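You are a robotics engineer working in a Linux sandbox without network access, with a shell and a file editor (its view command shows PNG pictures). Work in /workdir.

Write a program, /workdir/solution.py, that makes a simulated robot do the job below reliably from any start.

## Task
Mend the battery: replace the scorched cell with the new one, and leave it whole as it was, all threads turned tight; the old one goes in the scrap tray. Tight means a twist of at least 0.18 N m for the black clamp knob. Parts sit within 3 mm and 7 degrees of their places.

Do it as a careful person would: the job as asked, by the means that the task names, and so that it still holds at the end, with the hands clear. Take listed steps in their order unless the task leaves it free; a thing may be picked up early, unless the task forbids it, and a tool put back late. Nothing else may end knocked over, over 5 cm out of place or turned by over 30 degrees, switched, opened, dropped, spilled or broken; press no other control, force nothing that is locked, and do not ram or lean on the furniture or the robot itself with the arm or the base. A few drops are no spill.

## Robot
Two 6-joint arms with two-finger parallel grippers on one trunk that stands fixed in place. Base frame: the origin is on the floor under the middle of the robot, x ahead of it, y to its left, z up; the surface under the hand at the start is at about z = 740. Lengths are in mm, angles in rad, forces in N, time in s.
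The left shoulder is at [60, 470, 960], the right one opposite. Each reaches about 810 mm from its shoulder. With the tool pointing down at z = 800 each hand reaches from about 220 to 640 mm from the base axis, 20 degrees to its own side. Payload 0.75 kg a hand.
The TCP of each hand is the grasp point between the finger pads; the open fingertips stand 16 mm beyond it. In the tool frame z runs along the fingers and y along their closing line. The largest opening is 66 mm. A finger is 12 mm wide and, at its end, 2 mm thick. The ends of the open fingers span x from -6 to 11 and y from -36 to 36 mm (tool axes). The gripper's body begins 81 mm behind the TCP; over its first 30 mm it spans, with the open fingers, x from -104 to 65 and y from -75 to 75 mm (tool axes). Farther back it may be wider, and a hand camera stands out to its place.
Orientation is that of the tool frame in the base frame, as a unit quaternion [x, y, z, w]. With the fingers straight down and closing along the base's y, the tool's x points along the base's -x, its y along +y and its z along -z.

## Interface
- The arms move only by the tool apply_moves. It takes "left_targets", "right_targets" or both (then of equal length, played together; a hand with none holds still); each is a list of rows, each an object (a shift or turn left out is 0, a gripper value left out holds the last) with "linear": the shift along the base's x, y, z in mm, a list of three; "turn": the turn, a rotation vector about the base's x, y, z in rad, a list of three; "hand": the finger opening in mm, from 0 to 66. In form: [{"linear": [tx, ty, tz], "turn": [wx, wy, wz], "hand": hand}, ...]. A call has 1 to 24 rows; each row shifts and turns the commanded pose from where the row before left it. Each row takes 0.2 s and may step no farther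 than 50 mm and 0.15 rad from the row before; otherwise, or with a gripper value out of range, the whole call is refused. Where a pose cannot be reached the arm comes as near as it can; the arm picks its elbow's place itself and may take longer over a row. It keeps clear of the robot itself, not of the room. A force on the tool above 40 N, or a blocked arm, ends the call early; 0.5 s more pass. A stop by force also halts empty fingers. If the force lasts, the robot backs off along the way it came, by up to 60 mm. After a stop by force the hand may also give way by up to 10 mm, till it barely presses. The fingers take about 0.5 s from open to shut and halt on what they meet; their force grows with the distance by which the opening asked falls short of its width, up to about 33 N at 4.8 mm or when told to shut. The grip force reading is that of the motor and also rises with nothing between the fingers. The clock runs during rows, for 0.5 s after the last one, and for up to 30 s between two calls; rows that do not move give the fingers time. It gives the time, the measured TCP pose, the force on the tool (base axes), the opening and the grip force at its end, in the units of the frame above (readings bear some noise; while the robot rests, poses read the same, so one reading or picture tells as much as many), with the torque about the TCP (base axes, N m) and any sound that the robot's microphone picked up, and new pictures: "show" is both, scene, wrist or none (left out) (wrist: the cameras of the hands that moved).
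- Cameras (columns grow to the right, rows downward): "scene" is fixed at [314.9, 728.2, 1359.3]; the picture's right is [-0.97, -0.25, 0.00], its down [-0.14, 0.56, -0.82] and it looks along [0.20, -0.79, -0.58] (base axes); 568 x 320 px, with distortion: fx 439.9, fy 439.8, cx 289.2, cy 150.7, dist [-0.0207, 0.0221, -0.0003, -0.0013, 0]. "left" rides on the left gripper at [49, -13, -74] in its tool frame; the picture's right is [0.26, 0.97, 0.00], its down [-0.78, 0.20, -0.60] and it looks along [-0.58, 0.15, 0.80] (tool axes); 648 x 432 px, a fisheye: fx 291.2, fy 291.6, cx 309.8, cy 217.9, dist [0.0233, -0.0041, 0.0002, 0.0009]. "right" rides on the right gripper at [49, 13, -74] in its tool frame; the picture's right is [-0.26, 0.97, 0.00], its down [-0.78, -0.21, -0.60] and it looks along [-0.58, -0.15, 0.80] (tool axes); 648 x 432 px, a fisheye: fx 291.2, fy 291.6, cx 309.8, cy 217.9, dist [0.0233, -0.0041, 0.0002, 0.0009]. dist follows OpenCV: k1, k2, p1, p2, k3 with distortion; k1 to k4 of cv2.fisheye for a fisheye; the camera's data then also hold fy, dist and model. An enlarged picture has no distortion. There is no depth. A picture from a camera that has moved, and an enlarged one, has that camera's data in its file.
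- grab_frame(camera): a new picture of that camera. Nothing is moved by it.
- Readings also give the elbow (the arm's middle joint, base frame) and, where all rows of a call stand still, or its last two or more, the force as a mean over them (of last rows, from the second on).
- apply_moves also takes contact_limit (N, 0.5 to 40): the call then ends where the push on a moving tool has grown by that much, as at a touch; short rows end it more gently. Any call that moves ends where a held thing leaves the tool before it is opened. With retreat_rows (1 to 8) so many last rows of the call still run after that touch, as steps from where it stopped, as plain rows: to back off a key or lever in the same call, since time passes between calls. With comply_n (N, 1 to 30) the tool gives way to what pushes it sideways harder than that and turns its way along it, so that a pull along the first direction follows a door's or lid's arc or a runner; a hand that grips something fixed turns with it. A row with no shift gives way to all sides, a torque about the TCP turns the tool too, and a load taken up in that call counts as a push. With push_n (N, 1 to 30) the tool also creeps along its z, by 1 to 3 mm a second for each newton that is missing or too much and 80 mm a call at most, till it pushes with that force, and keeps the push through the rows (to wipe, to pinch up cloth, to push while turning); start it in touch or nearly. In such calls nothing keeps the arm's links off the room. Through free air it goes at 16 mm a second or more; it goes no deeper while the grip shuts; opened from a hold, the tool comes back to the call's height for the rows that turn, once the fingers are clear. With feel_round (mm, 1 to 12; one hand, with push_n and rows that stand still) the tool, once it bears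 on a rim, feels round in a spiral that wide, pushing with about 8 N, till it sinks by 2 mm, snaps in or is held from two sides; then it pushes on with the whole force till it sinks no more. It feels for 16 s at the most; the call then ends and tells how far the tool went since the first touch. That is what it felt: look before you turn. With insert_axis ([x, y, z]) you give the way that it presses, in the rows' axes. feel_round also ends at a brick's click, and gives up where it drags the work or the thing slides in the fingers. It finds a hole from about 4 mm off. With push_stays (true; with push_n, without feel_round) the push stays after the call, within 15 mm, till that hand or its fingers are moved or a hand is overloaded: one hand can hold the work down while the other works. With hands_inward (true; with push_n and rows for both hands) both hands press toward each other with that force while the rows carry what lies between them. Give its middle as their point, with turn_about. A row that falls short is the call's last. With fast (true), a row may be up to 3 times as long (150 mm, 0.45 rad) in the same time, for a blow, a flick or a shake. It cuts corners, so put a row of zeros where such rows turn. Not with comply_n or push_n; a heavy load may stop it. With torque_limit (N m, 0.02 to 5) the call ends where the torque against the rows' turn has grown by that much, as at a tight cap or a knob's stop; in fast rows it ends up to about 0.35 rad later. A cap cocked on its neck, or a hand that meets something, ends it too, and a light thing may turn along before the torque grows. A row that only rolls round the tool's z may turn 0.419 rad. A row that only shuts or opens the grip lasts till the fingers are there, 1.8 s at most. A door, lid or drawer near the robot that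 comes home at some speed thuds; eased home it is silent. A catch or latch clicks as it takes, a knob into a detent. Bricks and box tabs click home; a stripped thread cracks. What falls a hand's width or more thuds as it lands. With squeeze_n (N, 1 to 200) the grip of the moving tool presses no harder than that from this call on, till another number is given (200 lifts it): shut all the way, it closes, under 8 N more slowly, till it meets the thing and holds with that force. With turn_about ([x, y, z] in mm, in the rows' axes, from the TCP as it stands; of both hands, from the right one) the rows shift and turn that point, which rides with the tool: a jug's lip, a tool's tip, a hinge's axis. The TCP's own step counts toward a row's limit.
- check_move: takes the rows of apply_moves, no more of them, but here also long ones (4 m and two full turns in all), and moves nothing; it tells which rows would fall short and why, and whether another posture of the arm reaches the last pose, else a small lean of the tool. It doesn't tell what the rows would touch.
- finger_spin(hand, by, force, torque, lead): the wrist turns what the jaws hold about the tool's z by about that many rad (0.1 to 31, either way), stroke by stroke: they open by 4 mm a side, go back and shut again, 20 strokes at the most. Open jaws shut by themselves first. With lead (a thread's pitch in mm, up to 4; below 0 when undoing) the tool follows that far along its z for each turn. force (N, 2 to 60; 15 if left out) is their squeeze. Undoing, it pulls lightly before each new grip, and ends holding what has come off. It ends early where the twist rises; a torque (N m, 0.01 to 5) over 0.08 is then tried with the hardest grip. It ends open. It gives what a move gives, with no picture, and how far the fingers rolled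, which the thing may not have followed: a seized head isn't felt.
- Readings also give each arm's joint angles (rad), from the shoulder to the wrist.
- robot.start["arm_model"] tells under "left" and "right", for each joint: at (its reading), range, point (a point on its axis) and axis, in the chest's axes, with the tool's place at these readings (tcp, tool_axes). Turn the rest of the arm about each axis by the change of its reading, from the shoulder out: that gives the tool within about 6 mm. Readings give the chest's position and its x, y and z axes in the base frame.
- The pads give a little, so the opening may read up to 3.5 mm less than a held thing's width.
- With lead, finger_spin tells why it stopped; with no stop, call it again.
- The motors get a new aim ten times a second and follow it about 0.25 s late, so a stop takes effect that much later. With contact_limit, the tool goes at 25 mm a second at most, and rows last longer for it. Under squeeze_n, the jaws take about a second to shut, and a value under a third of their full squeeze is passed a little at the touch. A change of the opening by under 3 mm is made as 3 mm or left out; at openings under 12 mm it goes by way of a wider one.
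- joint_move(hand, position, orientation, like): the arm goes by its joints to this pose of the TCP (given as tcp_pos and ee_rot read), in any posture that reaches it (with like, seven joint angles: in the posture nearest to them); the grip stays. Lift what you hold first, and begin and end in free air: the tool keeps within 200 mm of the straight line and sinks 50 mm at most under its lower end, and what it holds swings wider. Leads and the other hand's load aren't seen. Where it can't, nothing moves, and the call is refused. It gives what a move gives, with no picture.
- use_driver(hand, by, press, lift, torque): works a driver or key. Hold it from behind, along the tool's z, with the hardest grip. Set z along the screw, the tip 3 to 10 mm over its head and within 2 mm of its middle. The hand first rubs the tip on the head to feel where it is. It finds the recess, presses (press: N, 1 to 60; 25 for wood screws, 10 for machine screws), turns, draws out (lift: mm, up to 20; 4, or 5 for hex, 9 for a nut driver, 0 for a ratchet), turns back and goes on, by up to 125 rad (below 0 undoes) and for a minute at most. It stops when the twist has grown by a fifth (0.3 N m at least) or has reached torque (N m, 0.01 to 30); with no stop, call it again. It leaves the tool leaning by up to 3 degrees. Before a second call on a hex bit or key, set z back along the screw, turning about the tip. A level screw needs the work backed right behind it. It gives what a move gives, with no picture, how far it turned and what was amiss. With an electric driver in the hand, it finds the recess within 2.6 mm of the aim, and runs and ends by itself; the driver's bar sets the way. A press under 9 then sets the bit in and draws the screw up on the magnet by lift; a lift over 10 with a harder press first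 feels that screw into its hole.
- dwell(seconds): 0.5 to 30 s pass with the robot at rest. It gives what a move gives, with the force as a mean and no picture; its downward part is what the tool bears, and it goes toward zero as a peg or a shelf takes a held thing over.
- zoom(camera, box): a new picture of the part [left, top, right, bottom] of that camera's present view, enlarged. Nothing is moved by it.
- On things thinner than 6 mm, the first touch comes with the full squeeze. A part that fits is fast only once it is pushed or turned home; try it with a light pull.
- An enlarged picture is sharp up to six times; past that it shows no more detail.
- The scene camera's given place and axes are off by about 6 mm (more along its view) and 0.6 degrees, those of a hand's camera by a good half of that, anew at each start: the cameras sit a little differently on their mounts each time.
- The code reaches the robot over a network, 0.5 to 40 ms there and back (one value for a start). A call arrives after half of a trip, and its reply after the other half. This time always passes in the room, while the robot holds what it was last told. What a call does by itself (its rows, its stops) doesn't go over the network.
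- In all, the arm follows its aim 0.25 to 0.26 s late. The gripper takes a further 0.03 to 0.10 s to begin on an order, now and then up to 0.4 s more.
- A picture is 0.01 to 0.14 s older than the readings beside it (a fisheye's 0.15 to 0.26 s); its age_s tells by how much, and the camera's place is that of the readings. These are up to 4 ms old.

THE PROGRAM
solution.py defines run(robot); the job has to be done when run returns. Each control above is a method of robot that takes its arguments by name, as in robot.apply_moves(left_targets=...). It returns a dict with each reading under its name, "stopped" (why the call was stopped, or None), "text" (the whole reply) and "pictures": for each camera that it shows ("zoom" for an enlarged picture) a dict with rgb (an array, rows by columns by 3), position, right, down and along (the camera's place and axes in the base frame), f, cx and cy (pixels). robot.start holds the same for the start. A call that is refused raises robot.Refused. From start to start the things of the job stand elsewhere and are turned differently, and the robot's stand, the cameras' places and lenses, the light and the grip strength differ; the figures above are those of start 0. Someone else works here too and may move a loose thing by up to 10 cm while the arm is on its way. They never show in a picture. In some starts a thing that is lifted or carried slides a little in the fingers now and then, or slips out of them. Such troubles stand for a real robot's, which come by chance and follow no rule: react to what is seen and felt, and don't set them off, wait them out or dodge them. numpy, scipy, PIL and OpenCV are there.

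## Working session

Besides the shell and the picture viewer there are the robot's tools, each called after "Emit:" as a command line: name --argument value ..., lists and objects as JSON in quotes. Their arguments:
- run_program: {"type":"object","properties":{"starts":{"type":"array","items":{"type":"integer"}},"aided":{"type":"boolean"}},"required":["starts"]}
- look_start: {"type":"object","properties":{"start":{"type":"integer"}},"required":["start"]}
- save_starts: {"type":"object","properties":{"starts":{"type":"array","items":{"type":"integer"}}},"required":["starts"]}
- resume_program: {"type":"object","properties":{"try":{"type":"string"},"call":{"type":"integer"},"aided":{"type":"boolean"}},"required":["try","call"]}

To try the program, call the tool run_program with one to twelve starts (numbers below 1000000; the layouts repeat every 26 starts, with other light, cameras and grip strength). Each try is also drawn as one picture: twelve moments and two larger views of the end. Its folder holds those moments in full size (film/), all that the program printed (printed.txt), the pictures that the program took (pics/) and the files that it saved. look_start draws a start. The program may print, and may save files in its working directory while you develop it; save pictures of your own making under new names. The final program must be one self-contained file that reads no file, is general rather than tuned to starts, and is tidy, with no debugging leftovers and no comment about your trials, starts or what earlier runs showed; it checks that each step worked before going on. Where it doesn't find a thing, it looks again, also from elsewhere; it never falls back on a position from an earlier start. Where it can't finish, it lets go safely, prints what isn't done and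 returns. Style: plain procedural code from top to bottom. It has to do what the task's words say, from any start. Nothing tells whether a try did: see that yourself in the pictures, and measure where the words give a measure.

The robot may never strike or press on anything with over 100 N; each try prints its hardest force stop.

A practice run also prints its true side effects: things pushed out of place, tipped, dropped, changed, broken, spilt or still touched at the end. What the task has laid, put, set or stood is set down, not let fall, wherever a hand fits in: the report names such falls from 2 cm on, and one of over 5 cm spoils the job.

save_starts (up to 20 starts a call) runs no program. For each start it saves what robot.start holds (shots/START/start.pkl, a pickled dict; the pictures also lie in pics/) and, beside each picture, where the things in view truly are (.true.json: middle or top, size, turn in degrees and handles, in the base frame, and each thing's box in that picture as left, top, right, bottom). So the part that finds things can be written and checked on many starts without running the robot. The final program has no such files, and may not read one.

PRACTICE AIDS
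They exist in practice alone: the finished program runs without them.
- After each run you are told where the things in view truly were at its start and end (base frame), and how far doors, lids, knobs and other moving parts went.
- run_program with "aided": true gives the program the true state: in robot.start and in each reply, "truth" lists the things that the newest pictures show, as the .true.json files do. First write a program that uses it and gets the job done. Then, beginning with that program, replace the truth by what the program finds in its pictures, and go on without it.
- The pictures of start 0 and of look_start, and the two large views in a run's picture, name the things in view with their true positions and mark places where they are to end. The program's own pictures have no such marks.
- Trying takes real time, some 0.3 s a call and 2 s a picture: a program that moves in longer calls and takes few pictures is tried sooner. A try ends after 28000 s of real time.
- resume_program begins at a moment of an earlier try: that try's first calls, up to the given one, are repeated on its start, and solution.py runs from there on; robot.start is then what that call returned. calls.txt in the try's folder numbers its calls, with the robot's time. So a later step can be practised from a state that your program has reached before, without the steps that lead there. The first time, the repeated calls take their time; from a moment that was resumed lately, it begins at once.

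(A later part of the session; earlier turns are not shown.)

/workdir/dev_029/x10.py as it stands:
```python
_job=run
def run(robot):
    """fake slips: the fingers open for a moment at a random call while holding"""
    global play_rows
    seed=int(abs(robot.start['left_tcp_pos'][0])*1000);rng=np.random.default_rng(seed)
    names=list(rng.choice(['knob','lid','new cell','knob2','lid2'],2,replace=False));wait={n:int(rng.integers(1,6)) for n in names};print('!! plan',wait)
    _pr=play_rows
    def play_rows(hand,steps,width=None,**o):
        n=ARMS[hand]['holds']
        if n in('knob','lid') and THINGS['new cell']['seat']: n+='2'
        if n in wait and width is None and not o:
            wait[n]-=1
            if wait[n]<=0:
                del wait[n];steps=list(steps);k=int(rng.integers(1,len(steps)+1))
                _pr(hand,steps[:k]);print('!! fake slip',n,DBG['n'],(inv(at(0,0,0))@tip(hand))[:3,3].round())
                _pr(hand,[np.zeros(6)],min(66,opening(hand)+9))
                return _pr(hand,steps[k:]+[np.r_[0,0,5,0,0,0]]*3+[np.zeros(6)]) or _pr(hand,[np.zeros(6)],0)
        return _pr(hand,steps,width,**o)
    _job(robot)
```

Emit:
run_program --starts '[86,85,87,88]'

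```text
start 86: the program ran to its end; ended at 595 s after 395 calls; force stops 0; side effects: none; picture: runs/035_start86/film.png
truly, at the start (base frame, mm): green cell middle [534.0, 119.0, 782.0], turned -90.0 degrees; green cell middle [506.0, 119.0, 782.0], turned -90.0 degrees; new cell middle [445.0, 203.0, 772.0], turned 36.0 degrees; blue contact lid middle [520.0, 105.0, 817.0], turned -90.0 degrees; black clamp knob middle [520.0, 105.0, 832.0], turned -90.0 degrees; scorched cell middle [506.0, 91.0, 782.0], turned -90.0 degrees; scrap top [636.0, 90.0, 744.0], turned -78.0 degrees; cell stand middle [540.0, 245.0, 750.0], turned -90.0 degrees; battery case middle [520.0, 105.0, 790.0], turned -90.0 degrees; blue blade fuse middle [518.0, 426.0, 758.0], turned -90.0 degrees; red blade fuse middle [518.0, 478.0, 758.0], turned -90.0 degrees; green terminal plug middle [570.0, 426.0, 757.0], turned -90.0 degrees; green terminal plug middle [570.0, 478.0, 757.0], turned 90.0 degrees; yellow blade fuse middle [518.0, 530.0, 758.0], turned -90.0 degrees; slotted pad middle [570.0, 478.0, 747.0], turned -90.0 degrees; orange terminal plug middle [626.0, 426.0, 757.0], turned -90.0 degrees
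truly, at the end (base frame, mm): green cell middle [534.0, 119.0, 782.0], turned -90.0 degrees; green cell middle [534.0, 91.0, 782.0], turned -91.0 degrees; green cell middle [506.0, 119.0, 782.0], turned -90.0 degrees; new cell middle [506.0, 91.0, 782.0], turned 121.0 degrees; blue contact lid middle [519.0, 105.0, 817.0], turned -89.0 degrees; black clamp knob middle [520.0, 105.0, 832.0], turned -136.0 degrees; scorched cell middle [613.0, 115.0, 776.0], turned 176.0 degrees; scrap top [636.0, 90.0, 744.0], turned -78.0 degrees; blue blade fuse middle [518.0, 426.0, 758.0], turned -90.0 degrees; ball bearing middle [535.0, -355.0, 745.0], turned -90.0 degrees; ball bearing middle [535.0, -285.0, 745.0], turned -90.0 degrees; cell stand middle [540.0, 245.0, 750.0], turned -90.0 degrees; red blade fuse middle [518.0, 478.0, 758.0], turned -90.0 degrees; green terminal plug middle [570.0, 426.0, 757.0], turned -90.0 degrees; yellow blade fuse middle [518.0, 530.0, 758.0], turned -90.0 degrees; green terminal plug middle [570.0, 478.0, 757.0], turned 90.0 degrees

start 85: the program ran to its end; ended at 614 s after 407 calls; force stops 0; side effects: none; picture: runs/035_start85/film.png
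truly, at the start (base frame, mm): green cell middle [484.0, 41.0, 782.0], turned -90.0 degrees; green cell middle [456.0, 69.0, 782.0], turned -90.0 degrees; new cell middle [349.0, 148.0, 772.0], turned 72.0 degrees; blue contact lid middle [470.0, 55.0, 817.0], turned -90.0 degrees; black clamp knob middle [470.0, 55.0, 832.0], turned -90.0 degrees; scorched cell middle [456.0, 41.0, 782.0], turned -90.0 degrees; scrap top [317.0, -2.0, 744.0], turned 1.0 degrees; scrap tray middle [317.0, -2.0, 754.0], turned 1.0 degrees; brass contact ring middle [520.0, -270.0, 744.0], turned -90.0 degrees; battery case middle [470.0, 55.0, 790.0], turned -90.0 degrees; ball bearing middle [485.0, -335.0, 745.0], turned -90.0 degrees; cell stand middle [490.0, 195.0, 750.0], turned -90.0 degrees; blue spacer middle [595.0, -270.0, 744.0], turned -90.0 degrees; brass contact ring middle [555.0, -335.0, 744.0], turned -90.0 degrees; ball bearing middle [485.0, -405.0, 745.0], turned -90.0 degrees; red spacer middle [625.0, -335.0, 744.0], turned -90.0 degrees
truly, at the end (base frame, mm): green cell middle [484.0, 69.0, 782.0], turned -90.0 degrees; green cell middle [484.0, 41.0, 782.0], turned -89.0 degrees; green cell middle [456.0, 69.0, 782.0], turned -89.0 degrees; new cell middle [456.0, 41.0, 782.0], turned 170.0 degrees; blue contact lid middle [470.0, 55.0, 817.0], turned -89.0 degrees; black clamp knob middle [470.0, 55.0, 832.0], turned -127.0 degrees; scorched cell middle [284.0, 12.0, 776.0], turned 152.0 degrees; scrap top [317.0, -2.0, 744.0], turned 1.0 degrees; blue blade fuse middle [468.0, 376.0, 758.0], turned -90.0 degrees; red blade fuse middle [468.0, 428.0, 758.0], turned -90.0 degrees; ball bearing middle [485.0, -335.0, 745.0], turned -90.0 degrees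; ball bearing middle [485.0, -405.0, 745.0], turned -90.0 degrees; yellow blade fuse middle [468.0, 480.0, 758.0], turned -90.0 degrees; green terminal plug middle [520.0, 376.0, 757.0], turned -90.0 degrees; cell stand middle [490.0, 195.0, 750.0], turned -90.0 degrees; green terminal plug middle [520.0, 428.0, 757.0], turned 90.0 degrees

start 87: the program ran to its end; ended at 740 s after 495 calls; force stops 0; side effects: none; picture: runs/035_start87/film.png
truly, at the start (base frame, mm): green cell middle [534.0, 119.0, 782.0], turned -90.0 degrees; green cell middle [506.0, 119.0, 782.0], turned -90.0 degrees; new cell middle [629.0, 153.0, 772.0], turned 155.0 degrees; blue contact lid middle [520.0, 105.0, 817.0], turned -90.0 degrees; black clamp knob middle [520.0, 105.0, 832.0], turned -90.0 degrees; scorched cell middle [506.0, 91.0, 782.0], turned -90.0 degrees; scrap top [590.0, -62.0, 744.0], turned -70.0 degrees; cell stand middle [540.0, 245.0, 750.0], turned -90.0 degrees; blue blade fuse middle [518.0, 426.0, 758.0], turned -90.0 degrees; green terminal plug middle [570.0, 426.0, 757.0], turned -90.0 degrees; red blade fuse middle [518.0, 478.0, 758.0], turned -90.0 degrees; battery case middle [520.0, 105.0, 790.0], turned -90.0 degrees; green terminal plug middle [570.0, 478.0, 757.0], turned 90.0 degrees; orange terminal plug middle [626.0, 426.0, 757.0], turned -90.0 degrees; slotted pad middle [570.0, 478.0, 747.0], turned -90.0 degrees; yellow blade fuse middle [518.0, 530.0, 758.0], turned -90.0 degrees
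truly, at the end (base frame, mm): green cell middle [534.0, 119.0, 782.0], turned -90.0 degrees; green cell middle [534.0, 91.0, 782.0], turned -88.0 degrees; green cell middle [505.0, 119.0, 782.0], turned -87.0 degrees; new cell middle [506.0, 91.0, 782.0], turned -63.0 degrees; blue contact lid middle [519.0, 105.0, 817.0], turned -89.0 degrees; black clamp knob middle [520.0, 105.0, 832.0], turned -152.0 degrees; scorched cell middle [592.0, -96.0, 776.0], turned 120.0 degrees; scrap top [590.0, -62.0, 744.0], turned -70.0 degrees; blue blade fuse middle [518.0, 426.0, 758.0], turned -90.0 degrees; ball bearing middle [535.0, -355.0, 745.0], turned -90.0 degrees; cell stand middle [540.0, 245.0, 750.0], turned -90.0 degrees; ball bearing middle [535.0, -285.0, 745.0], turned -90.0 degrees; red blade fuse middle [518.0, 478.0, 758.0], turned -90.0 degrees; green terminal plug middle [570.0, 426.0, 757.0], turned -90.0 degrees; yellow blade fuse middle [518.0, 530.0, 758.0], turned -90.0 degrees; battery case middle [520.0, 105.0, 790.0], turned -90.0 degrees

start 88: the program ran to its end; ended at 597 s after 385 calls; force stops 0; side effects: none; picture: runs/035_start88/film.png
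truly, at the start (base frame, mm): green cell middle [534.0, 169.0, 782.0], turned -90.0 degrees; green cell middle [506.0, 169.0, 782.0], turned -90.0 degrees; new cell middle [476.0, 319.0, 772.0], turned -42.0 degrees; blue contact lid middle [520.0, 155.0, 817.0], turned -90.0 degrees; black clamp knob middle [520.0, 155.0, 832.0], turned -90.0 degrees; scorched cell middle [506.0, 141.0, 782.0], turned -90.0 degrees; scrap top [479.0, 17.0, 744.0], turned -116.0 degrees; scrap tray middle [479.0, 17.0, 754.0], turned -116.0 degrees; cell stand middle [540.0, 295.0, 750.0], turned -90.0 degrees; battery case middle [520.0, 155.0, 790.0], turned -90.0 degrees; brass contact ring middle [570.0, -170.0, 744.0], turned -90.0 degrees; ball bearing middle [535.0, -235.0, 745.0], turned -90.0 degrees; blue blade fuse middle [518.0, 476.0, 758.0], turned -90.0 degrees; green terminal plug middle [570.0, 476.0, 757.0], turned -90.0 degrees; brass contact ring middle [605.0, -235.0, 744.0], turned -90.0 degrees; blue spacer middle [645.0, -170.0, 744.0], turned -90.0 degrees
truly, at the end (base frame, mm): green cell middle [534.0, 169.0, 782.0], turned -90.0 degrees; green cell middle [534.0, 141.0, 782.0], turned -90.0 degrees; green cell middle [506.0, 169.0, 782.0], turned -90.0 degrees; new cell middle [506.0, 141.0, 782.0], turned 27.0 degrees; blue contact lid middle [519.0, 155.0, 817.0], turned -90.0 degrees; black clamp knob middle [520.0, 155.0, 832.0], turned -127.0 degrees; scorched cell middle [481.0, 51.0, 776.0], turned 179.0 degrees; scrap top [479.0, 17.0, 744.0], turned -116.0 degrees; cell stand middle [540.0, 295.0, 750.0], turned -90.0 degrees; ball bearing middle [535.0, -305.0, 745.0], turned -90.0 degrees; blue blade fuse middle [518.0, 476.0, 758.0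], turned -90.0 degrees; ball bearing middle [535.0, -235.0, 745.0], turned -90.0 degrees; battery case middle [520.0, 155.0, 790.0], turned -90.0 degrees; green terminal plug middle [570.0, 476.0, 757.0], turned -90.0 degrees; slip ring rotor middle [615.0, -420.0, 804.0], turned -90.0 degrees; brass contact ring middle [605.0, -305.0, 744.0], turned -90.0 degrees
```

```bash
cd /workdir && dev/sm 035; cat dev/sm; ls runs/035_start87; cat dev/dbg.py
```

```text
== 035_start85/printed.txt
The battery is mended.
F0.39 F0.4 F0.33 F0.34 
== 035_start86/printed.txt
The battery is mended.
F0.3 F0.31 F0.4 F0.23 F0.35 
== 035_start87/printed.txt
The battery is mended.
F0.33 F0.44 F0.38 F0.33 
== 035_start88/printed.txt
   not sighted new cell 169 0.3
The battery is mended.
F0.43 T0.02 F0.3 F0.44 T0.15 
#!/bin/bash
for f in /workdir/runs/$1_start*/printed.txt; do echo "== ${f#/workdir/runs/}"; grep -E "${2:-^!!|Error|^Mishap|^Not done|mended|^  File|not sighted}" $f | cut -c1-${W:-150}; grep '^  stroke \[-0.4' $f | sed 's/.*-> (\(.\)[a-z]*, \([0-9.]*\)).*/\1\2/' | tr '\n' ' '; echo; done
calls.txt
dbg.pkl
film
film.png
pics
printed.txt
solution.py

# ---- dev
import pickle,time,functools
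T0=time.time()
from PIL import Image
np.set_printoptions(precision=2,suppress=True,linewidth=200)
DBG={'n':0,'fits':[],'truth':{},'snaps':{},'steers':[],'marks':{}}
def _truth(r):
    tr=r.get('truth') or []
    for t in tr:
        if 'centre' in t:
            o=DBG['truth'].get(t['name'])
            DBG['truth'][t['name']]=t
_act=act
def act(control,**a):
    DBG['n']+=1;r=_act(control,**a);_truth(r)
    if control=='zoom': r['pictures']['zoom']['n']=DBG['n']
    ex=[l for l in r['text'].split('\n') if not l.startswith(('left_','right_','chest','t:','left joints','right joints','stops so far','stopped'))]
    if control not in('zoom',) and (ex or r['stopped']): print('   #',DBG['n'],control,r['stopped'],ex)
    return r
_snap=snap
def snap(hand,box=CLOSE):
    p=_snap(hand,box)
    DBG['snaps'][p['n']]=dict(png=cv2.imencode('.png',p['rgb'])[1],box=box,f=p['f'],cx=p['cx'],cy=p['cy'],pose=p['pose'],hand=hand,now={k:v for k,v in STATE['now'].items() if k not in('pictures','text','truth','arm_model')},arm=pickle.loads(pickle.dumps(ARMS[hand])),things=pickle.loads(pickle.dumps(THINGS)),battery=STATE.get('battery'),truth=dict(DBG['truth']))
    return p
_fit=fit
def fit(pic,shape,guess,reach,doubt):
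    T,s=_fit(pic,shape,guess,reach,doubt)
    off=inv(guess)@T;k=len(DBG['fits'])
    nm={str(CELL[:1]):'cell0',str(KNOB[:1]):'knob0',str(CELL):'cell',str(LID):'lid',str(KNOB):'knob',str(TRAY):'tray'}.get(str(shape),'fingers' if shape[0][0]=='line' else 'battery')
    print('     fit',pic['n'],k,nm,round(s,2),off[:3,3],np.degrees(rotvec(off)))
    DBG['fits'].append(dict(n=pic['n'],name=nm,blind=np.packbits(pic['blind']),shape=shape,guess=guess,reach=reach,doubt=doubt,T=T,s=s,pose=pic['pose']))
    return T,s
def state(h):
    T=tip(h);n=STATE['now'];U=inv(STATE.get('battery',np.eye(4)))@T
    return f"{U[:3,3].round(1)} ax {np.degrees(U[:2,2]).round(1)} yaw {heading(U[:3,1])-90:.1f} F {n[h+'_wrist_force']} Mz {n[h+'_moment'][2]} w {n[h+'_width']} lead {np.round(lead(h)*1000).astype(int)}"
def _log(name,level,enter=False):
    f=globals().get(name)
    if f is None: return
    def g(*a,**k):
        h=a[0] if a and isinstance(a[0],str) and a[0] in HANDS else None;n0=DBG['n']
        arg=[round(x,2) if isinstance(x,float) else x for x in a if isinstance(x,(str,int,float))]
        if enter: print(' '*level+'>>',name,arg,'call',DBG['n'],'t',STATE['now']['t'],'real',round(time.time()-T0))
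        if enter: DBG['marks'][DBG['n']]=pickle.dumps(({k:v for k,v in STATE.items() if k not in('robot','now','views')},ARMS,THINGS,DBG['truth']))
        if name=='pick_up': T=a[2]@a[3];print('   lean',round(lean(a[2])),'at',a[2][:3,3].round(),'tool yaw',round(wrap(heading(T[:3,1])-90-outward(h,T))),'tilt',round(180-lean(T)))
        r=f(*a,**k)
        if not enter: print(' '*level+name,arg[1:] if h else arg,f"{n0}+{DBG['n']-n0}",'->',round(r,2) if isinstance(r,float) else r if isinstance(r,(bool,str,np.bool_,tuple)) else '',state(h) if h else '')
        if name=='spot' and r: print('     at',THINGS[a[1]]['pose'][:3,3],round(heading(THINGS[a[1]]['pose'][:3,0])),'lean',round(lean(THINGS[a[1]]['pose'])))
        if name=='take_bearings': print('     battery',STATE['battery'][:3,3],round(heading(STATE['battery'][:3,0]),1),'offsets',np.degrees(ARMS[h]['offsets']))
        if name in('sight_battery','take_bearings'): print('     error',ARMS[h]['error'][0],np.degrees(ARMS[h]['error'][1]),'grip',ARMS[h]['grip'][:3,3],np.degrees(ARMS[h]['grip'][:2,2]))
        return r
    globals()[name]=g
for _n in 'find_battery find_scorched put_aside set_down fetch survey remove_knob remove_lid remove_cell scrap_cell fetch_cell fit_cell fit_lid fit_knob tighten_knob pick_up put_down insert find recover lift_knob check_scrap leave wedge_in'.split(): _log(_n,0,True)
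for _n in 'stroke spot is_seated go_exactly lower rise travel roll close_on knob_height sight_battery take_bearings let_go lid_level spot_tray'.split(): _log(_n,2)
_st=steer
def steer(hand,goal,*a,**k):
    P=turn('z',outward(hand,tip(hand)))[:3,:3];w=between(tip(hand),goal);b=lead(hand);band=ARMS[hand]['slack'].copy();c=ARMS[hand]['command'];r0=read_pose(hand)
    _st(hand,goal,*a,**k);e=between(tip(hand),goal);f=lambda v:np.round(v*1000).astype(int)
    DBG['steers'].append(dict(n=DBG['n'],hand=hand,c0=c,c1=ARMS[hand]['command'],r0=r0,r1=read_pose(hand),J=jacobian(hand),q=joints(hand),band=band,want=w,left=e,a=a,k=k,F=STATE['now'][hand+'_wrist_force'],holds=ARMS[hand]['holds']))
    print('       st',DBG['n'],'T' if a and a[0] else '-',(w[0]@P).round(1),(np.degrees(w[1])@P).round(1),'>',(e[0]@P).round(1),'lead',f(lead(hand)),'slack',f(ARMS[hand]['slack'][:3]),'Fz',STATE['now'][hand+'_wrist_force'][2])
_sg=sight
def sight(pic,name,*a):
    r=_sg(pic,name,*a)
    if not r: print('   not sighted',name,pic['n'],round(DBG['fits'][-1]['s'],2))
    return r
_run=run
def run(robot):
    _truth(robot.start)
    try: _run(robot)
    except Exception:
        import traceback;print('!!',traceback.format_exc())
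    DBG['state']={k:v for k,v in STATE.items() if k not in('robot','now')}
    pickle.dump(DBG,open('dbg.pkl','wb'));print('\n'*3000)
```

View /workdir/runs/035_start87/film.png

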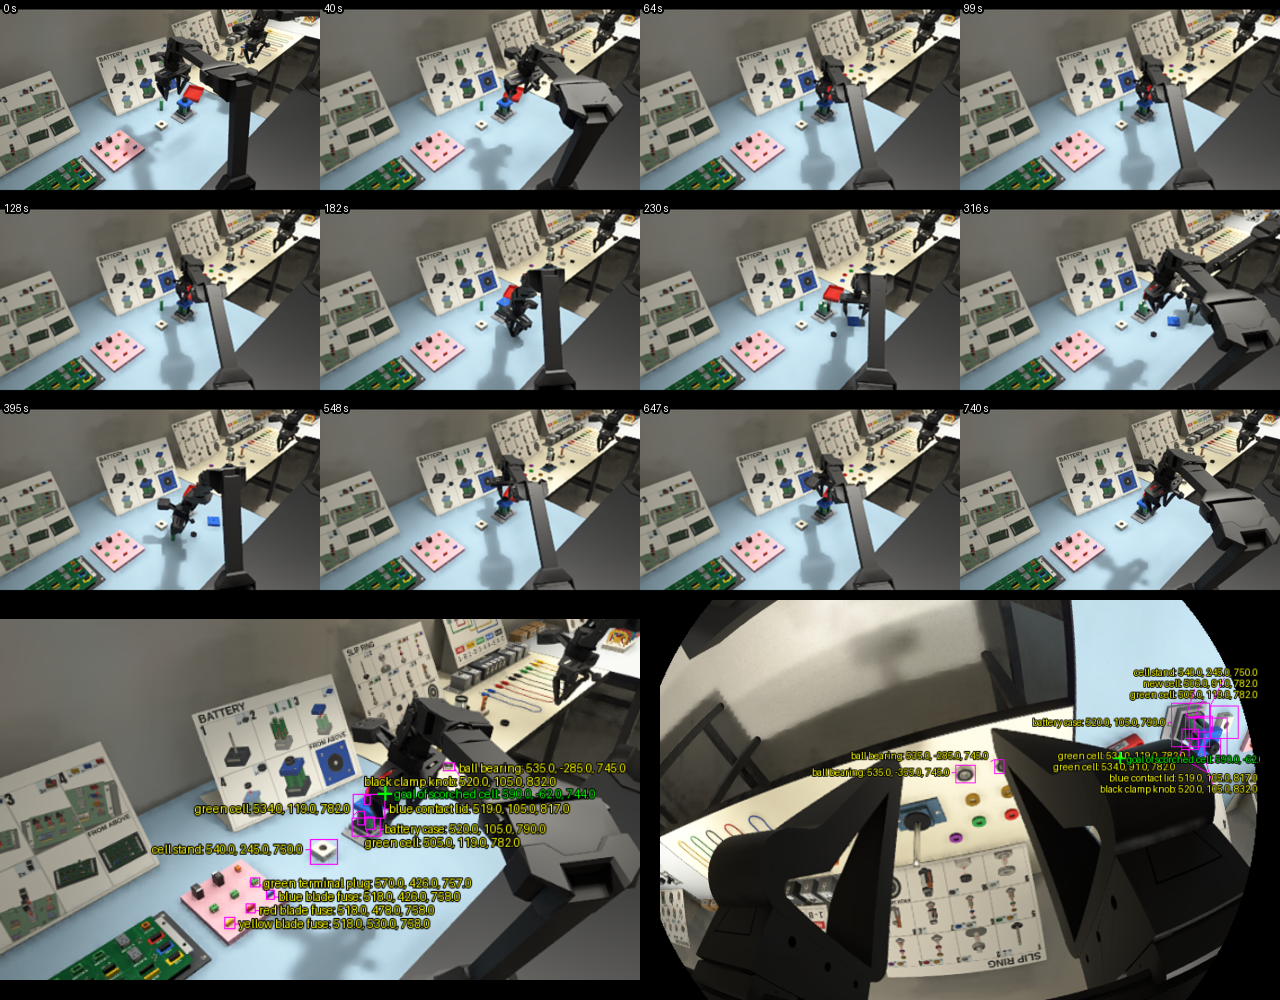

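```bash
cd /workdir && tail -5 runs/035_start87/calls.txt | cut -c1-400; grep -v '^$' runs/035_start87/printed.txt | tail -22 | cut -c1-220; cat dev/p5_plan.py
```

```text
491 734.8 s apply_moves
492 735.1 s zoom
493 735.9 s zoom
494 739.3 s apply_moves
495 740.0 s apply_moves
       st 483 - [ 1.3 -3.5 -0.5] [-0.  -0.3  0.7] > [0.2 0.2 0.5] lead [ -5 -35  -4   3  -1  -6] slack [-5 -8  8] Fz 0.3
  go_exactly [0.9, 1.5] 482+1 ->  [ -0.2  -0.1 106.6] ax [0.2 0. ] yaw -268.7 F [10.3, -6.5, 0.3] Mz -0.04 w 39.2 lead [ -5 -35  -4   3  -1  -6]
  close_on ['knob'] 483+1 ->  [ -0.5   0.2 105.9] ax [ 0.2 -0.1] yaw -268.7 F [10.7, -8.5, 0.2] Mz -0.03 w 26.0 lead [ -5 -30 -17   3   8  -6]
  roll [-0.4, 0.03] 484+1 ->  [ -0.9   0.3 108.7] ax [-0.1 -0. ] yaw 69.6 F [-10.6, 8.3, -6.5] Mz 0.33 w 26.3 lead [ -6 -32  -3   7  -8  14]
  roll [0.4] 486+1 ->  [  0.4  -0.7 107.4] ax [ 0.3 -0.3] yaw -269.3 F [9.8, -6.7, -0.4] Mz -0.06 w 39.2 lead [ -6 -33  -5   6   3 -18]
  stroke [-0.4] 482+5 -> (False, 0.33) [  0.4  -0.7 107.4] ax [ 0.3 -0.3] yaw -269.3 F [9.8, -6.7, -0.4] Mz -0.06 w 39.2 lead [ -6 -33  -5   6   3 -18]
     fit 488 184 battery 0.74 [-0.06  0.17  0.3 ] [0.13 0.1  0.12]
  sight_battery [] 487+1 ->  [  0.3  -0.6 107.1] ax [ 0.4 -0.4] yaw -269.4 F [9.8, -6.7, -0.4] Mz -0.06 w 39.2 lead [ -6 -33  -5   6   3 -18]
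     error [ 1.01 -0.6  -0.53] [0.06 0.14 0.22] grip [0. 0. 0.] [0. 0.]
     fit 488 185 knob 0.94 [ 0.01 -0.05  0.23] [ 0.4   0.28 -0.  ]
  knob_height [] 487+1 -> 1.15 [  0.3  -0.6 107.1] ax [ 0.4 -0.4] yaw -269.4 F [9.8, -6.7, -0.4] Mz -0.06 w 39.2 lead [ -6 -33  -5   6   3 -18]
>> check_scrap ['left'] call 488 t 725.6 real 1097
       st 490 T [ 0.  0. 40.] [-0.  -0.1 -0. ] > [ -4.8  -0.3 -16. ] lead [ -6 -18  -2   6  -6  -8] slack [-6 15 -4] Fz -1.9
  rise [40] 489+1 ->  [  4.3  -3.  163. ] ax [ 1.7 -1.3] yaw -267.7 F [-9.8, 8.4, -1.9] Mz -0.11 w 47.3 lead [ -6 -18  -2   6  -6  -8]
>> find ['left', 'tray'] call 490 t 729.6 real 1099
  travel [66] 490+1 ->  [-32.2 -56.2 153.4] ax [ 9.9 -9. ] yaw -43.4 F [9.1, -8.5, -0.6] Mz 0.04 w 66.1 lead [ -3 -45   8  -7 -15   9]
  spot_tray [] 491+1 -> True [-32.2 -56.2 153.4] ax [ 9.9 -9. ] yaw -43.4 F [9.1, -8.5, -0.6] Mz 0.04 w 66.1 lead [ -3 -45   8  -7 -15   9]
  spot ['tray'] 491+1 -> True [-32.2 -56.2 153.4] ax [ 9.9 -9. ] yaw -43.4 F [9.1, -8.5, -0.6] Mz 0.04 w 66.1 lead [ -3 -45   8  -7 -15   9]
     at [601.65 -56.11 740.  ] -68 lean 0
>> leave ['left'] call 493 t 734.8 real 1106
>> leave ['right'] call 494 t 739.3 real 1108
The battery is mended.
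# ---------------------------------------------------------------- choosing postures and paths

def squares(points):
    """The rows and columns of the table's map under these points."""
    index = np.round((np.asarray(points)[..., :2] - MAP[0, 0, :2]) / SQUARE).astype(int)
    index = np.clip(index, 0, np.array(MAP.shape[:2]) - 1)
    return index[..., 0], index[..., 1]


def footprint(pose, shape, margin):
    mask = np.zeros(MAP.shape[:2], np.uint8)
    rows, cols = squares(carry(pose, corners(shape)))
    cv2.fillConvexPoly(mask, cv2.convexHull(np.c_[cols, rows].astype(np.int32)), 1)
    return cv2.distanceTransform(1 - mask, cv2.DIST_L2, 5) * SQUARE <= margin


def skyline(margin, without=()):
    """The height of what stands on each square of the table, or within margin of it."""
    size = 2 * int(margin / SQUARE) + 1
    heights = TABLE + cv2.dilate(STATE["clutter"], cv2.getStructuringElement(cv2.MORPH_ELLIPSE, (size, size)))
    solids = [(STATE["battery"], [part]) for part in CASE]
    solids += [(thing["pose"], thing["shape"]) for name, thing in THINGS.items()
               if name not in without and thing["pose"] is not None]
    for pose, shape in solids:
        heights = np.maximum(heights, footprint(pose, shape, margin) * carry(pose, corners(shape))[:, 2].max())
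    return heights


@lru_cache
def hand_points(width):
    """Points on the fingers and on the gripper's underside, front and back, in the tool's frame."""
    points = [p for side in (-1, 1) for z in range(16, -75, -10) for p in finger_section(width, side, z)]
    points += product(range(-125, 75, 15), range(-75, 76, 15), [-72])
    return np.array(points + list(product((-115, 75), range(-75, 76, 15), range(-90, -190, -20))))


def headroom(heights, points):
    return (points[:, 2] - heights[squares(points)]).min()


def awkward(hand, T, lift=0):
    """How badly a tool pose, up to so many mm higher, suits the arm's joints and its stand. Under 1 it can be used."""
    axes, pivots = posture(hand, T)
    bend, fore_roll, hand_roll = np.arccos(np.clip([axes[3] @ axes[5], axes[4] @ axes[2], axes[4] @ T[:3, 1]], -1, 1))
    far, elbow = norm(pivots[3] + (10 + lift) * UP - pivots[0]), (pivots[2] - pivots[0])[2]
    room = (carry(T, hand_points(66))[:, ::2] - STAND).max(1).min()
    over = np.array([max((far - ARMS[hand]["links"][:2].sum() + 7) / 12, (65 - elbow) / 25), (260 - far) / 30,
                     (15 - room) / 15, (0.6 - bend) / 0.2, (bend - 1.9) / 0.15, (fore_roll - 1.3) / 0.4,
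                     (hand_roll - 2.35) / 0.35])
    return (np.maximum(over + 0.5, 0) ** 2).sum() / 2.25 + 0.04 * (fore_roll + hand_roll)


def crowded(T, heights, width):
    """How near the gripper comes to the things around, the table apart. Under 1 it is clear."""
    points = carry(T, hand_points(width))
    return max(25 - headroom(np.where(heights > TABLE + 1, heights, 0), points), 0) / 20


def grasp(name, tilt):
    """The tool's pose on a thing, in the thing's frame."""
    return shift(0, 0, THINGS[name]["grasp"]) @ pointing(0, tilt)


def standing(position, yaw):
    return frame(p=position) @ turn("z", yaw)


def middle(name):
    return np.mean(THINGS[name]["shape"][0][4:]) * UP


def resting(name, yaw, pitch):
    """A thing's pose when it is tipped by pitch and rests on the ground, with its middle over the origin."""
    T = turn("z", yaw) @ turn("y", pitch) @ shift(*-middle(name))
    return above(T, -lowest(name, T))


def lowest(name, pose):
    return carry(pose, corners(THINGS[name]["shape"]))[:, 2].min()


def about_middle(name, pose, T):
    """A thing's pose, turned about its middle by a turn given in its own axes."""
    return pose @ shift(*middle(name)) @ T @ shift(*-middle(name))


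def levelled(name, pose, within=8):
    """A measured pose, made exactly upright, lying or upside down if it is so within some degrees."""
    off = wrap(lean(pose), 90)
    axis = unit(np.cross(pose[2, :3], UP))
    return about_middle(name, pose, nudged(np.eye(4), 0, -np.radians(off) * axis)) if abs(off) <= within else pose


def pinch(name, tilt):
    """The tool's pose on a fallen thing, in the thing's frame: the fingertips hold it by its middle."""
    z, top = middle(name)[2], THINGS[name]["shape"][0][5]
    z = max(z, 9.5) if abs(wrap(tilt)) < 90 else min(z, top - 9)
    return shift(0, 0, z) @ pointing(0, tilt) @ shift(-3.4, 0, -11)


def righting_pinch(name, pose):
    """The pinch with which a fallen thing can be put down a quarter turn nearer to upright."""
    return pinch(name, (57 if "cell" in name else 50) - 180 * (lean(pose) > 135))


def held_tilt(hand):
    x, _, z = inv(ARMS[hand]["grip"])[:3, 2]
    return heading((-z, x))


def effort(hand, name, T, heights):
    """How hard it is to bring the tool to a pose on a thing. Under 1 it is easy."""
    clearance = carry(T, [(x, y, z) for x, z in ((-104, -81), (65, -74)) for y in (-75, 75)])[:, 2].min() - TABLE
    if clearance < 5 or abs(T[2, 1]) > (0.5 if name == "lid" else 0.2):
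        return 99.0
    return norm([awkward(hand, T, 30), crowded(T, heights, THINGS[name]["open"]), 2 * T[2, 1],
                 max(14 - clearance, 0) / 5])


def easiest(hand, name, pose, hold, heights):
    """Spins a thing's pose about its axis to where a hold on it is easiest. Gives the effort and that pose."""
    spins = range(0, 360, 90) if name == "lid" else heading(pose[2]) + np.arange(0, 360, 15)
    poses = [pose @ turn("z", spin) for spin in spins]
    return min(((effort(hand, name, T @ hold, heights), T) for T in poses), key=itemgetter(0))


def plan_grasp(name, suits, usual, limit):
    """The hand, the spun pose and the hold with which to take a loose thing.

    An upright thing is taken with one of the hands and tilts that suit what comes next, a fallen one so that it can be
    righted. Where that takes more effort than the limit, any hold will do that can bring it to a better place.
    """
    pose, heights = THINGS[name]["pose"], skyline(8, [name])
    pitch = 90 * round(lean(pose) / 90)
    if pitch:
        wanted = [(0.3 * (hand != usual), hand, righting_pinch(name, pose)) for hand in HANDS]
        others = [(tilt, pinch(name, way * pitch + tilt)) for way in (1, -1) for tilt in range(-20, 41, 10)]
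    else:
        wanted = [(0, hand, grasp(name, tilt)) for hand, tilt in suits]
        others = [(tilt, grasp(name, tilt)) for tilt in range(0, 56, 5)]
    others = [(abs(tilt) / 60 + 0.3 * (hand != usual), hand, hold) for tilt, hold in others for hand in HANDS]
    for ways in (wanted, others):
        options = [(*easiest(hand, name, pose, hold, heights), extra, hand, hold) for extra, hand, hold in ways]
        cost, spun, _, hand, hold = min(options, key=lambda option: option[0] + option[2])
        if cost < limit:
            break
    if cost > 5:
        raise RuntimeError(f"the {name} is out of reach")
    return hand, spun, hold


def free_spot(hand, taker, tilt):
    """An open place near the battery where a hand can put what it holds, as upright as its hold allows.

    There the taker can take it with a tilt or, if it isn't upright yet, the same hand can right it further.
    """
    name, heights, hold = ARMS[hand]["holds"], skyline(8), inv(ARMS[hand]["grip"])
    pitch = next(pitch for pitch in (0, 90, -90, 180) if -46 < wrap(held_tilt(hand) - pitch) < 64)
    next_hold = grasp(name, tilt)
    if pitch:
        taker, tilt, next_hold = hand, 0, righting_pinch(name, turn("y", pitch))
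    room = cv2.distanceTransform(((skyline(0) <= TABLE + 1) & STATE["bare"]).astype(np.uint8), cv2.DIST_L2, 5) * SQUARE
    cost = np.maximum(85 - room, 0) / 30 + np.abs(norm(MAP - at(0, 0, 0)[:3, 3], axis=2) - 150) / 300
    for arm, best in ((hand, 470 + 2 * held_tilt(hand) * (not pitch)), (taker, 470 + 2 * tilt)):
        cost += np.maximum(np.abs(norm((MAP - ARMS[arm]["shoulder"])[..., :2], axis=2) - best) - 70, 0) ** 2 / 1500
    if pitch or held_tilt(hand) > 45:
        cost = np.sqrt(cost) / 3
    cost[room < (60 if name == "lid" else 45)] = np.inf
    least, choice = 50.0, None
    while cost.min() + 1 < least:
        square = np.unravel_index(cost.argmin(), cost.shape)
        for yaw in outward(hand, frame(p=MAP[square])) + np.arange(-120, 121, 20):
            pose = nudged(resting(name, yaw, pitch), MAP[square])
            total = cost[square] + 2 * (0.25 + effort(hand, name, pose @ hold, heights)) ** 2
            if total < least:
                total += 2 * (0.25 + easiest(taker, name, pose, next_hold, heights)[0]) ** 2
            if total < least:
                least, choice = total, pose
        cost[norm(MAP - MAP[square], axis=2) < 30] = np.inf
    if choice is None:
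        raise RuntimeError(f"there is no free place for the {name}")
    return choice


def travel(hand, goal, width=None):
    """Takes the tip to a pose in free air: up as far as needed to clear all things, across, and down."""
    arm, heights = ARMS[hand], skyline(22)
    points = hand_points(max(opening(hand), width or 0))
    if arm["holds"]:
        points = np.r_[points, carry(arm["grip"], corners(THINGS[arm["holds"]]["shape"])), [arm["grip"][:3, 3]]]
    ends = [tip(hand), goal]
    for level in TABLE + np.arange(85 if norm(between(*ends)[0][:2]) > 30 else 35, 200, 10):
        high = [above(T, max(level - T[2, 3], 0)) for T in ends]
        path = path_through(hand, [T @ inv(arm["grip"]) for T in high], 15)
        if min(headroom(heights, carry(T, points)) for T in path) > 20:
            break
    sweep(hand, high + [goal], 20 if arm["holds"] else 28, width)


def park(hand):
    """Takes a hand up and to its own side, out of the other's way."""
    pose = shift(300, 330 * side_of(hand), TABLE + 290) @ pointing(0, 10) @ ARMS[hand]["grip"]
    sweep(hand, [above(tip(hand), max(TABLE + 180 - tool(hand)[2, 3], 0)), pose], 35)
    ARMS[hand]["parked"] = True
```

```bash
cd /workdir && for s in 85 86 87 88; do echo == $s; grep -v '^$' runs/035_start$s/printed.txt | awk '/^>> lift_knob/{f=1} /^>> fetch/{if(f)exit} f' | grep -v -E '^ +(st|fit|error)' | cut -c1-170; done
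```

```text
== 85
>> lift_knob ['left'] call 105 t 152.1 real 254
  go_exactly [0.9, 1.5] 105+2 ->  [ -0.1   0.3 111.5] ax [-0.7  0.4] yaw -174.7 F [9.2, -7.5, -0.2] Mz -0.07 w 39.5 lead [ -9 -36   4   2  -3  -5]
  close_on ['knob'] 107+1 ->  [ -0.2   0.2 111.6] ax [-0.7  0.4] yaw -174.7 F [7.7, -5.8, -0.2] Mz -0.11 w 26.3 lead [ -9 -36   4   2  -4  -5]
  roll [4.5, 0.3] 108+1 ->  [-1.2 -1.  94.3] ax [0.9 0.2] yaw 82.5 F [1.8, -1.0, 0.4] Mz -0.06 w 26.3 lead [ -5 -28   3  -3  -7 -11]
  lid_level [] 109+1 -> 809.47 [-1.3 -0.9 94.4] ax [ 1.1 -1.1] yaw 82.5 F [1.8, -1.0, 0.4] Mz -0.06 w 26.3 lead [ -5 -28   3  -3  -7 -11]
  rise [7] 110+1 ->  [ -0.9  -1.4 101.2] ax [ 1.  -1.1] yaw 82.7 F [-1.6, 2.9, -2.0] Mz -0.04 w 26.3 lead [ -4 -38  -4  -4  -4  -6]
  lid_level [] 111+1 -> 809.49 [ -1.   -1.3 101.1] ax [ 1.1 -1.3] yaw 82.7 F [-1.6, 2.9, -2.0] Mz -0.04 w 26.3 lead [ -4 -38  -4  -4  -4  -6]
  sight_battery [] 112+1 ->  [ -0.5  -2.2 100.6] ax [ 1.9 -1.2] yaw 83.0 F [-1.6, 2.9, -2.0] Mz -0.04 w 26.3 lead [ -4 -38  -4  -4  -4  -6]
  rise [15] 113+1 ->  [  0.5  -3.8 121.6] ax [ 1.3 -0.6] yaw 83.0 F [-2.2, 2.1, -2.5] Mz -0.08 w 26.3 lead [ -3 -41   4  -4 -11  -6]
== 86
>> lift_knob ['left'] call 100 t 146.8 real 245
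  close_on ['knob'] 100+1 ->  [ -1.8   0.  113.8] ax [0.2 0.6] yaw -167.8 F [-7.0, 6.0, -0.6] Mz 0.08 w 26.4 lead [ -3 -27  -7  -4  -5  10]
  roll [4.5, 0.3] 101+1 ->  [ 0.1 -0.8 90.3] ax [ 0.3 -0.7] yaw 89.8 F [5.1, -2.2, 3.8] Mz -0.07 w 26.4 lead [ -6 -31   2  -2  -8  -4]
  lid_level [] 102+1 -> 811.02 [-0.2 -0.4 90.8] ax [ 0.7 -0.9] yaw 89.8 F [5.1, -2.2, 3.8] Mz -0.07 w 26.4 lead [ -6 -31   2  -2  -8  -4]
  rise [7] 103+1 ->  [  2.7  -5.  107.9] ax [-0.4  0. ] yaw 89.7 F [-3.7, 1.8, -1.9] Mz -0.06 w 26.4 lead [ -3 -41  -3  -1  -6  -3]
  lid_level [] 104+1 -> 809.75 [  2.7  -5.3 108.7] ax [0. 0.] yaw 89.7 F [-3.7, 1.8, -1.9] Mz -0.06 w 26.4 lead [ -3 -41  -3  -1  -6  -3]
  sight_battery [] 105+1 ->  [  1.5  -5.8 107.3] ax [0.6 1.2] yaw -269.9 F [-3.7, 1.8, -1.9] Mz -0.06 w 26.4 lead [ -3 -41  -3  -1  -6  -3]
  rise [15] 106+1 ->  [  2.8  -7.4 128.2] ax [-0.2  1.9] yaw -269.9 F [1.2, 0.4, -1.0] Mz -0.06 w 26.4 lead [ -2 -36  -6  -1  -4  -3]
== 87
>> lift_knob ['left'] call 95 t 144.8 real 237
  go_exactly [0.9, 1.5] 95+5 ->  [ -0.1   0.1 112.1] ax [-0.4  0.1] yaw -166.5 F [7.7, -5.7, 0.6] Mz 0.03 w 38.9 lead [  5 -30  -6  -4   7   7]
  close_on ['knob'] 100+1 ->  [ -1.2   0.5 116. ] ax [-0.8  0.3] yaw -166.5 F [-11.5, 8.3, -3.4] Mz 0.04 w 26.3 lead [  5 -32  10  -3 -14   9]
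  roll [4.5, 0.3] 101+1 ->  [-1.2 -0.1 89.6] ax [1.2 0.6] yaw -269.7 F [-6.4, 4.4, -1.3] Mz -0.05 w 26.3 lead [  3 -21 -10  -1   0 -10]
  lid_level [] 102+1 -> 809.16 [-1.3  0.7 93.5] ax [ 1.7 -0.8] yaw -269.7 F [-6.4, 4.4, -1.3] Mz -0.05 w 26.3 lead [  3 -21 -10  -1   0 -10]
  rise [7] 103+1 ->  [ -0.3   0.2 102.8] ax [ 1.4 -0.5] yaw -269.1 F [-3.4, 3.3, -2.8] Mz -0.08 w 26.3 lead [  3 -45  11   0 -13   0]
  lid_level [] 104+1 -> 809.43 [ -0.3   0.2 102.9] ax [ 1.6 -0.7] yaw -269.1 F [-3.4, 3.3, -2.8] Mz -0.08 w 26.3 lead [  3 -45  11   0 -13   0]
  sight_battery [] 105+1 ->  [  0.3  -0.6 103.5] ax [ 2.8 -1.2] yaw -268.8 F [-3.4, 3.3, -2.8] Mz -0.08 w 26.3 lead [  3 -45  11   0 -13   0]
  rise [15] 106+2 ->  [ -0.4   0.3 118.1] ax [ 2.3 -0.9] yaw -268.8 F [-2.7, 3.1, -1.6] Mz -0.03 w 26.3 lead [ -6 -41   6  -2 -12  -7]
== 88
>> lift_knob ['left'] call 78 t 125.3 real 222
  close_on ['knob'] 78+1 ->  [ -0.7  -0.4 111.1] ax [-0.6  0.2] yaw -163.2 F [2.4, -1.9, -0.1] Mz 0.08 w 26.4 lead [ -4 -21  -9   0  -1   1]
  roll [4.5, 0.3] 79+1 ->  [-0.  -0.6 90.6] ax [0.8 0.3] yaw -265.4 F [-1.6, 3.0, -0.9] Mz -0.09 w 26.4 lead [ -5 -21  -8  -3  -2  -5]
  lid_level [] 80+1 -> 810.23 [-0.1 -0.7 90.6] ax [ 0.8 -0. ] yaw -265.4 F [-1.6, 3.0, -0.9] Mz -0.09 w 26.4 lead [ -5 -21  -8  -3  -2  -5]
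  rise [7] 81+1 ->  [-0.  -1.  97.4] ax [ 0.9 -0.1] yaw -265.4 F [0.5, 1.0, -4.1] Mz -0.09 w 26.4 lead [ -4 -45  -8  -4  -5  -4]
  lid_level [] 82+1 -> 810.11 [-0.1 -1.  97.4] ax [ 1.1 -0.1] yaw -265.4 F [0.5, 1.0, -4.1] Mz -0.09 w 26.4 lead [ -4 -45  -8  -4  -5  -4]
  sight_battery [] 83+1 ->  [-0.5 -1.1 97.6] ax [1.  0.2] yaw -264.9 F [0.5, 1.0, -4.1] Mz -0.09 w 26.4 lead [ -4 -45  -8  -4  -5  -4]
  rise [15] 84+1 ->  [ -0.5  -1.2 112.6] ax [1.  0.1] yaw -265.0 F [1.0, -0.6, -3.1] Mz -0.07 w 26.4 lead [ -4 -44 -10  -4  -5  -5]
```

```bash
cd /workdir && cat dev/p7_take.py dev/x10.py
```

```text
# ---------------------------------------------------------------- taking and putting

def height_over(hand, goal):
    return tip(hand)[2, 3] - goal[2, 3]


def rise(hand, height, aside=(0, 0, 0)):
    """Draws the tip up in a straight line."""
    move = height * UP + aside
    goal = within_reach(hand, nudged(tip(hand), move))
    for count in range(5):
        steer(hand, goal, count == 0, 0.4, 5)
        if height_over(hand, goal) > -max(3, move[2] / 5):
            return
    raise RuntimeError(f"the {hand} hand doesn't come free")


def lower(hand, goal, mouth=0.0, deepest=-12.0):
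    """Lowers the tip toward a goal until it bears on something, and gives its height over the goal.

    It feels its way round the goal and round the mouth of a guide; inside the guide it lets itself be led.
    """
    stalls = 0
    while stalls < 3 and height_over(hand, goal) > deepest:
        height = height_over(hand, goal)
        step = np.clip(height - (mouth if height > mouth - 3 else 0) - 3, 2.5, 6)
        aim = above(tip(hand), -step) if mouth and height < mouth - 3 else above(goal, height - step)
        steer(hand, aim, loose=0.3, pace=2)
        stalls = stalls + 1 if height - height_over(hand, goal) < 0.45 * step else 0
        if force(hand)[2] > (4.5 if stalls else 10):
            break
    return height_over(hand, goal)


def close_on(hand, name):
    set_fingers(hand, 0)
    if not -4 < opening(hand) - THINGS[name]["width"] < 1.5:
        raise RuntimeError(f"the fingers don't hold the {name}")


def take(hand, name, pose):
    """Shuts the fingers on a thing at a pose; from now on it rides with the tool."""
    close_on(hand, name)
    grip = inv(tool(hand)) @ pose
    grip[1, 3] = 0
    ARMS[hand].update(holds=name, grip=grip)
    THINGS[name].update(pose=None, seat=None)


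def let_go(hand):
    """Takes back the push on what the held thing rests on, so that the hand stays put, and opens."""
    name, pose = ARMS[hand]["holds"], tip(hand)
    play_rows(hand, split(np.r_[np.clip(force(hand)[2] / 2 - 1, 0, 6) * UP, 0, 0, 0], 3))
    ARMS[hand].update(holds=None, grip=np.eye(4))
    THINGS[name]["pose"] = levelled(name, pose, 45)
    set_fingers(hand, THINGS[name]["width"] + 3)
    set_fingers(hand, THINGS[name]["open"])


def wedge_in(hand, goal):
    """Feels the fingers down round a round thing that lies on its side. Where one is blocked, it rolls the thing clear."""
    for aside in (0, 9, -9):
        go_exactly(hand, above(goal @ shift(0, aside, 0), 28), 1, 3)
        if lower(hand, goal @ shift(0, aside, 0), deepest=1.5) < 4:
            return
        rise(hand, 30 - height_over(hand, goal))
    raise RuntimeError(f"there is no room for the {hand} hand's fingers")


def pick_up(hand, name, pose, hold):
    """Takes a loose thing, with an eye on it all the way. Tells whether it was there."""
    thing = THINGS[name]
    thing["pose"] = pose
    hemmed_in = name != "lid" and abs(lean(pose) - 90) < 45 and crowded(pose @ hold, skyline(8, [name]), thing["open"]) > 1
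    travel(hand, pose @ hold @ shift(0, 0, -60), thing["open"])
    for back, reach, doubt in ((36, 25, 10), (12, 6, 3), (0, 5, 2)):
        if not sight(look(hand), name, reach, doubt):
            rise(hand, 30)
            return False
        if hemmed_in and back < 30:
            wedge_in(hand, thing["pose"] @ hold)
            break
        go_exactly(hand, thing["pose"] @ hold @ shift(0, 0, -back), 0.8 + back / 20, 1 + back / 6)
    take(hand, name, thing["pose"])
    rise(hand, 28 if tip(hand)[2, 3] > TABLE + CELL[0][5] else 15)
    look(hand)
    return True


def set_down(hand, goal):
    """Sets the held thing on what is right below it, and sees that it stays."""
    name = ARMS[hand]["holds"]
    go_exactly(hand, above(goal, 9), 3, 3)
    if lower(hand, goal, deepest=-16) > 11:
        raise RuntimeError(f"the {name} finds no footing")
    let_go(hand)
    rise(hand, 0, -36 * tool(hand)[:3, 2])
    if not sight(look(hand), name, 8, 3):
        raise RuntimeError(f"the {name} doesn't stay as it was put")


def put_aside(hand, taker, tilt=0):
    """Sets the held thing on a place that is seen to be bare, and that the taker can reach."""
    name = ARMS[hand]["holds"]
    for _ in range(5):
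        goal = free_spot(hand, taker, tilt)
        travel(hand, above(goal, 80))
        pic = overview(hand)
        table, shown = sample(pic, paints(pic)["shaded table"], MAP)
        taken = shown & ~table & footprint(goal, THINGS[name]["shape"], 18)
        if taken.sum() < 4:
            go_exactly(hand, above(goal, 28), 8, 6, 2)
            look(hand)
            return set_down(hand, goal)
        STATE["bare"][taken] = STATE["bare"][squares(goal[:3, 3])] = False
        STATE["clutter"][taken] = CELL[0][5]
    raise RuntimeError(f"there is no bare place for the {name}")


def holder_of(name):
    return next((hand for hand in HANDS if ARMS[hand]["holds"] == name), None)


def fetch(name, suits, hand):
    """Gets a loose thing into one of the hands and tilts that suit what comes next. Gives that hand.

    Where none of them can take it as it is, it is first righted or brought to a better place.
    """
    for count in range(8):
        holder = holder_of(name)
        if holder:
            if any(h == holder and abs(tilt - held_tilt(holder)) < 7 for h, tilt in suits):
                return holder
            put_aside(holder, *suits[0])
        if THINGS[name]["pose"] is None:
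            find(hand, name)
        hand, pose, hold = plan_grasp(name, suits, hand, min(1 + 0.3 * count, 1.6))
        learn_arm(hand)
        if not pick_up(hand, name, pose, hold):
            find(hand, name)
    raise RuntimeError(f"the {name} can't be got hold of")


def insert(hand, goal, mouth):
    """Lowers the held thing into its place on the battery. It meets its guide at the height mouth over the goal."""
    sight_battery(hand)
    go_exactly(hand, above(goal, mouth + 12), 1.5, 3, 0.8)
    for attempt in range(9):
        aim = nudged(goal, min(attempt // 2, 1) * (0.6 + 0.12 * attempt) * ahead(140 * attempt))
        sight_battery(hand)
        go_exactly(hand, above(aim, mouth + 4), 0.5, 1.5)
        if lower(hand, aim, mouth, -4) < 3:
            return
        sight_battery(hand)
        if height_over(hand, goal) < 2.5:
            return
        rise(hand, mouth + 12 - height_over(hand, goal))
    raise RuntimeError(f"the {ARMS[hand]['holds']} doesn't go into its place")


def is_seated(hand, name):
    """Whether a thing is seen to sit in its place on the battery; the knob, anywhere on the rod. Notes where it is."""
    place = {"knob": (0, 0, KNOB_SEAT + THREAD / 2), "lid": (0, 0, LID_SEAT)}.get(name) or (*STATE["socket"], CELL_SEAT)
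    seat(name, *place)
    if sight(look(hand), name, 8, 4) and sight(sight_battery(hand), name, 5, 2):
        off = (inv(at(*place)) @ THINGS[name]["pose"])[:3, 3]
        if norm(off / ((5, 5, 12) if name == "knob" else 3)) < 1:
            seat(name, *place)
            return True
    THINGS[name]["seat"] = None
    return False


_job=run
def run(robot):
    global play_rows
    seed=int(abs(robot.start['left_tcp_pos'][0])*1000);rng=np.random.default_rng(seed)
    names=list(rng.choice(['knob','lid','new cell','knob2','lid2','old cell'],2,replace=False));wait={str(n):int(rng.choice([1,2,2,3,3,4,5,6])) for n in names};print('!! plan',wait)
    _pr=play_rows
    def play_rows(hand,steps,width=None,**o):
        n=ARMS[hand]['holds']
        if n in('knob','lid') and THINGS['new cell']['seat']: n+='2'
        if n in wait and width is None and not o:
            wait[n]-=1
            if wait[n]<=0:
                del wait[n];steps=list(steps);k=int(rng.integers(1,len(steps)+1))
                _pr(hand,steps[:k]);print('!! fake slip',n,DBG['n'],(inv(at(0,0,0))@tip(hand))[:3,3].round())
                _pr(hand,[np.zeros(6)]*2,min(66,opening(hand)+9));ARMS[hand]['sure']=False
                _pr(hand,[np.zeros(6)],0)
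                return _pr(hand,steps[k:]+[np.zeros(6)])
        return _pr(hand,steps,width,**o)
    _job(robot)
```

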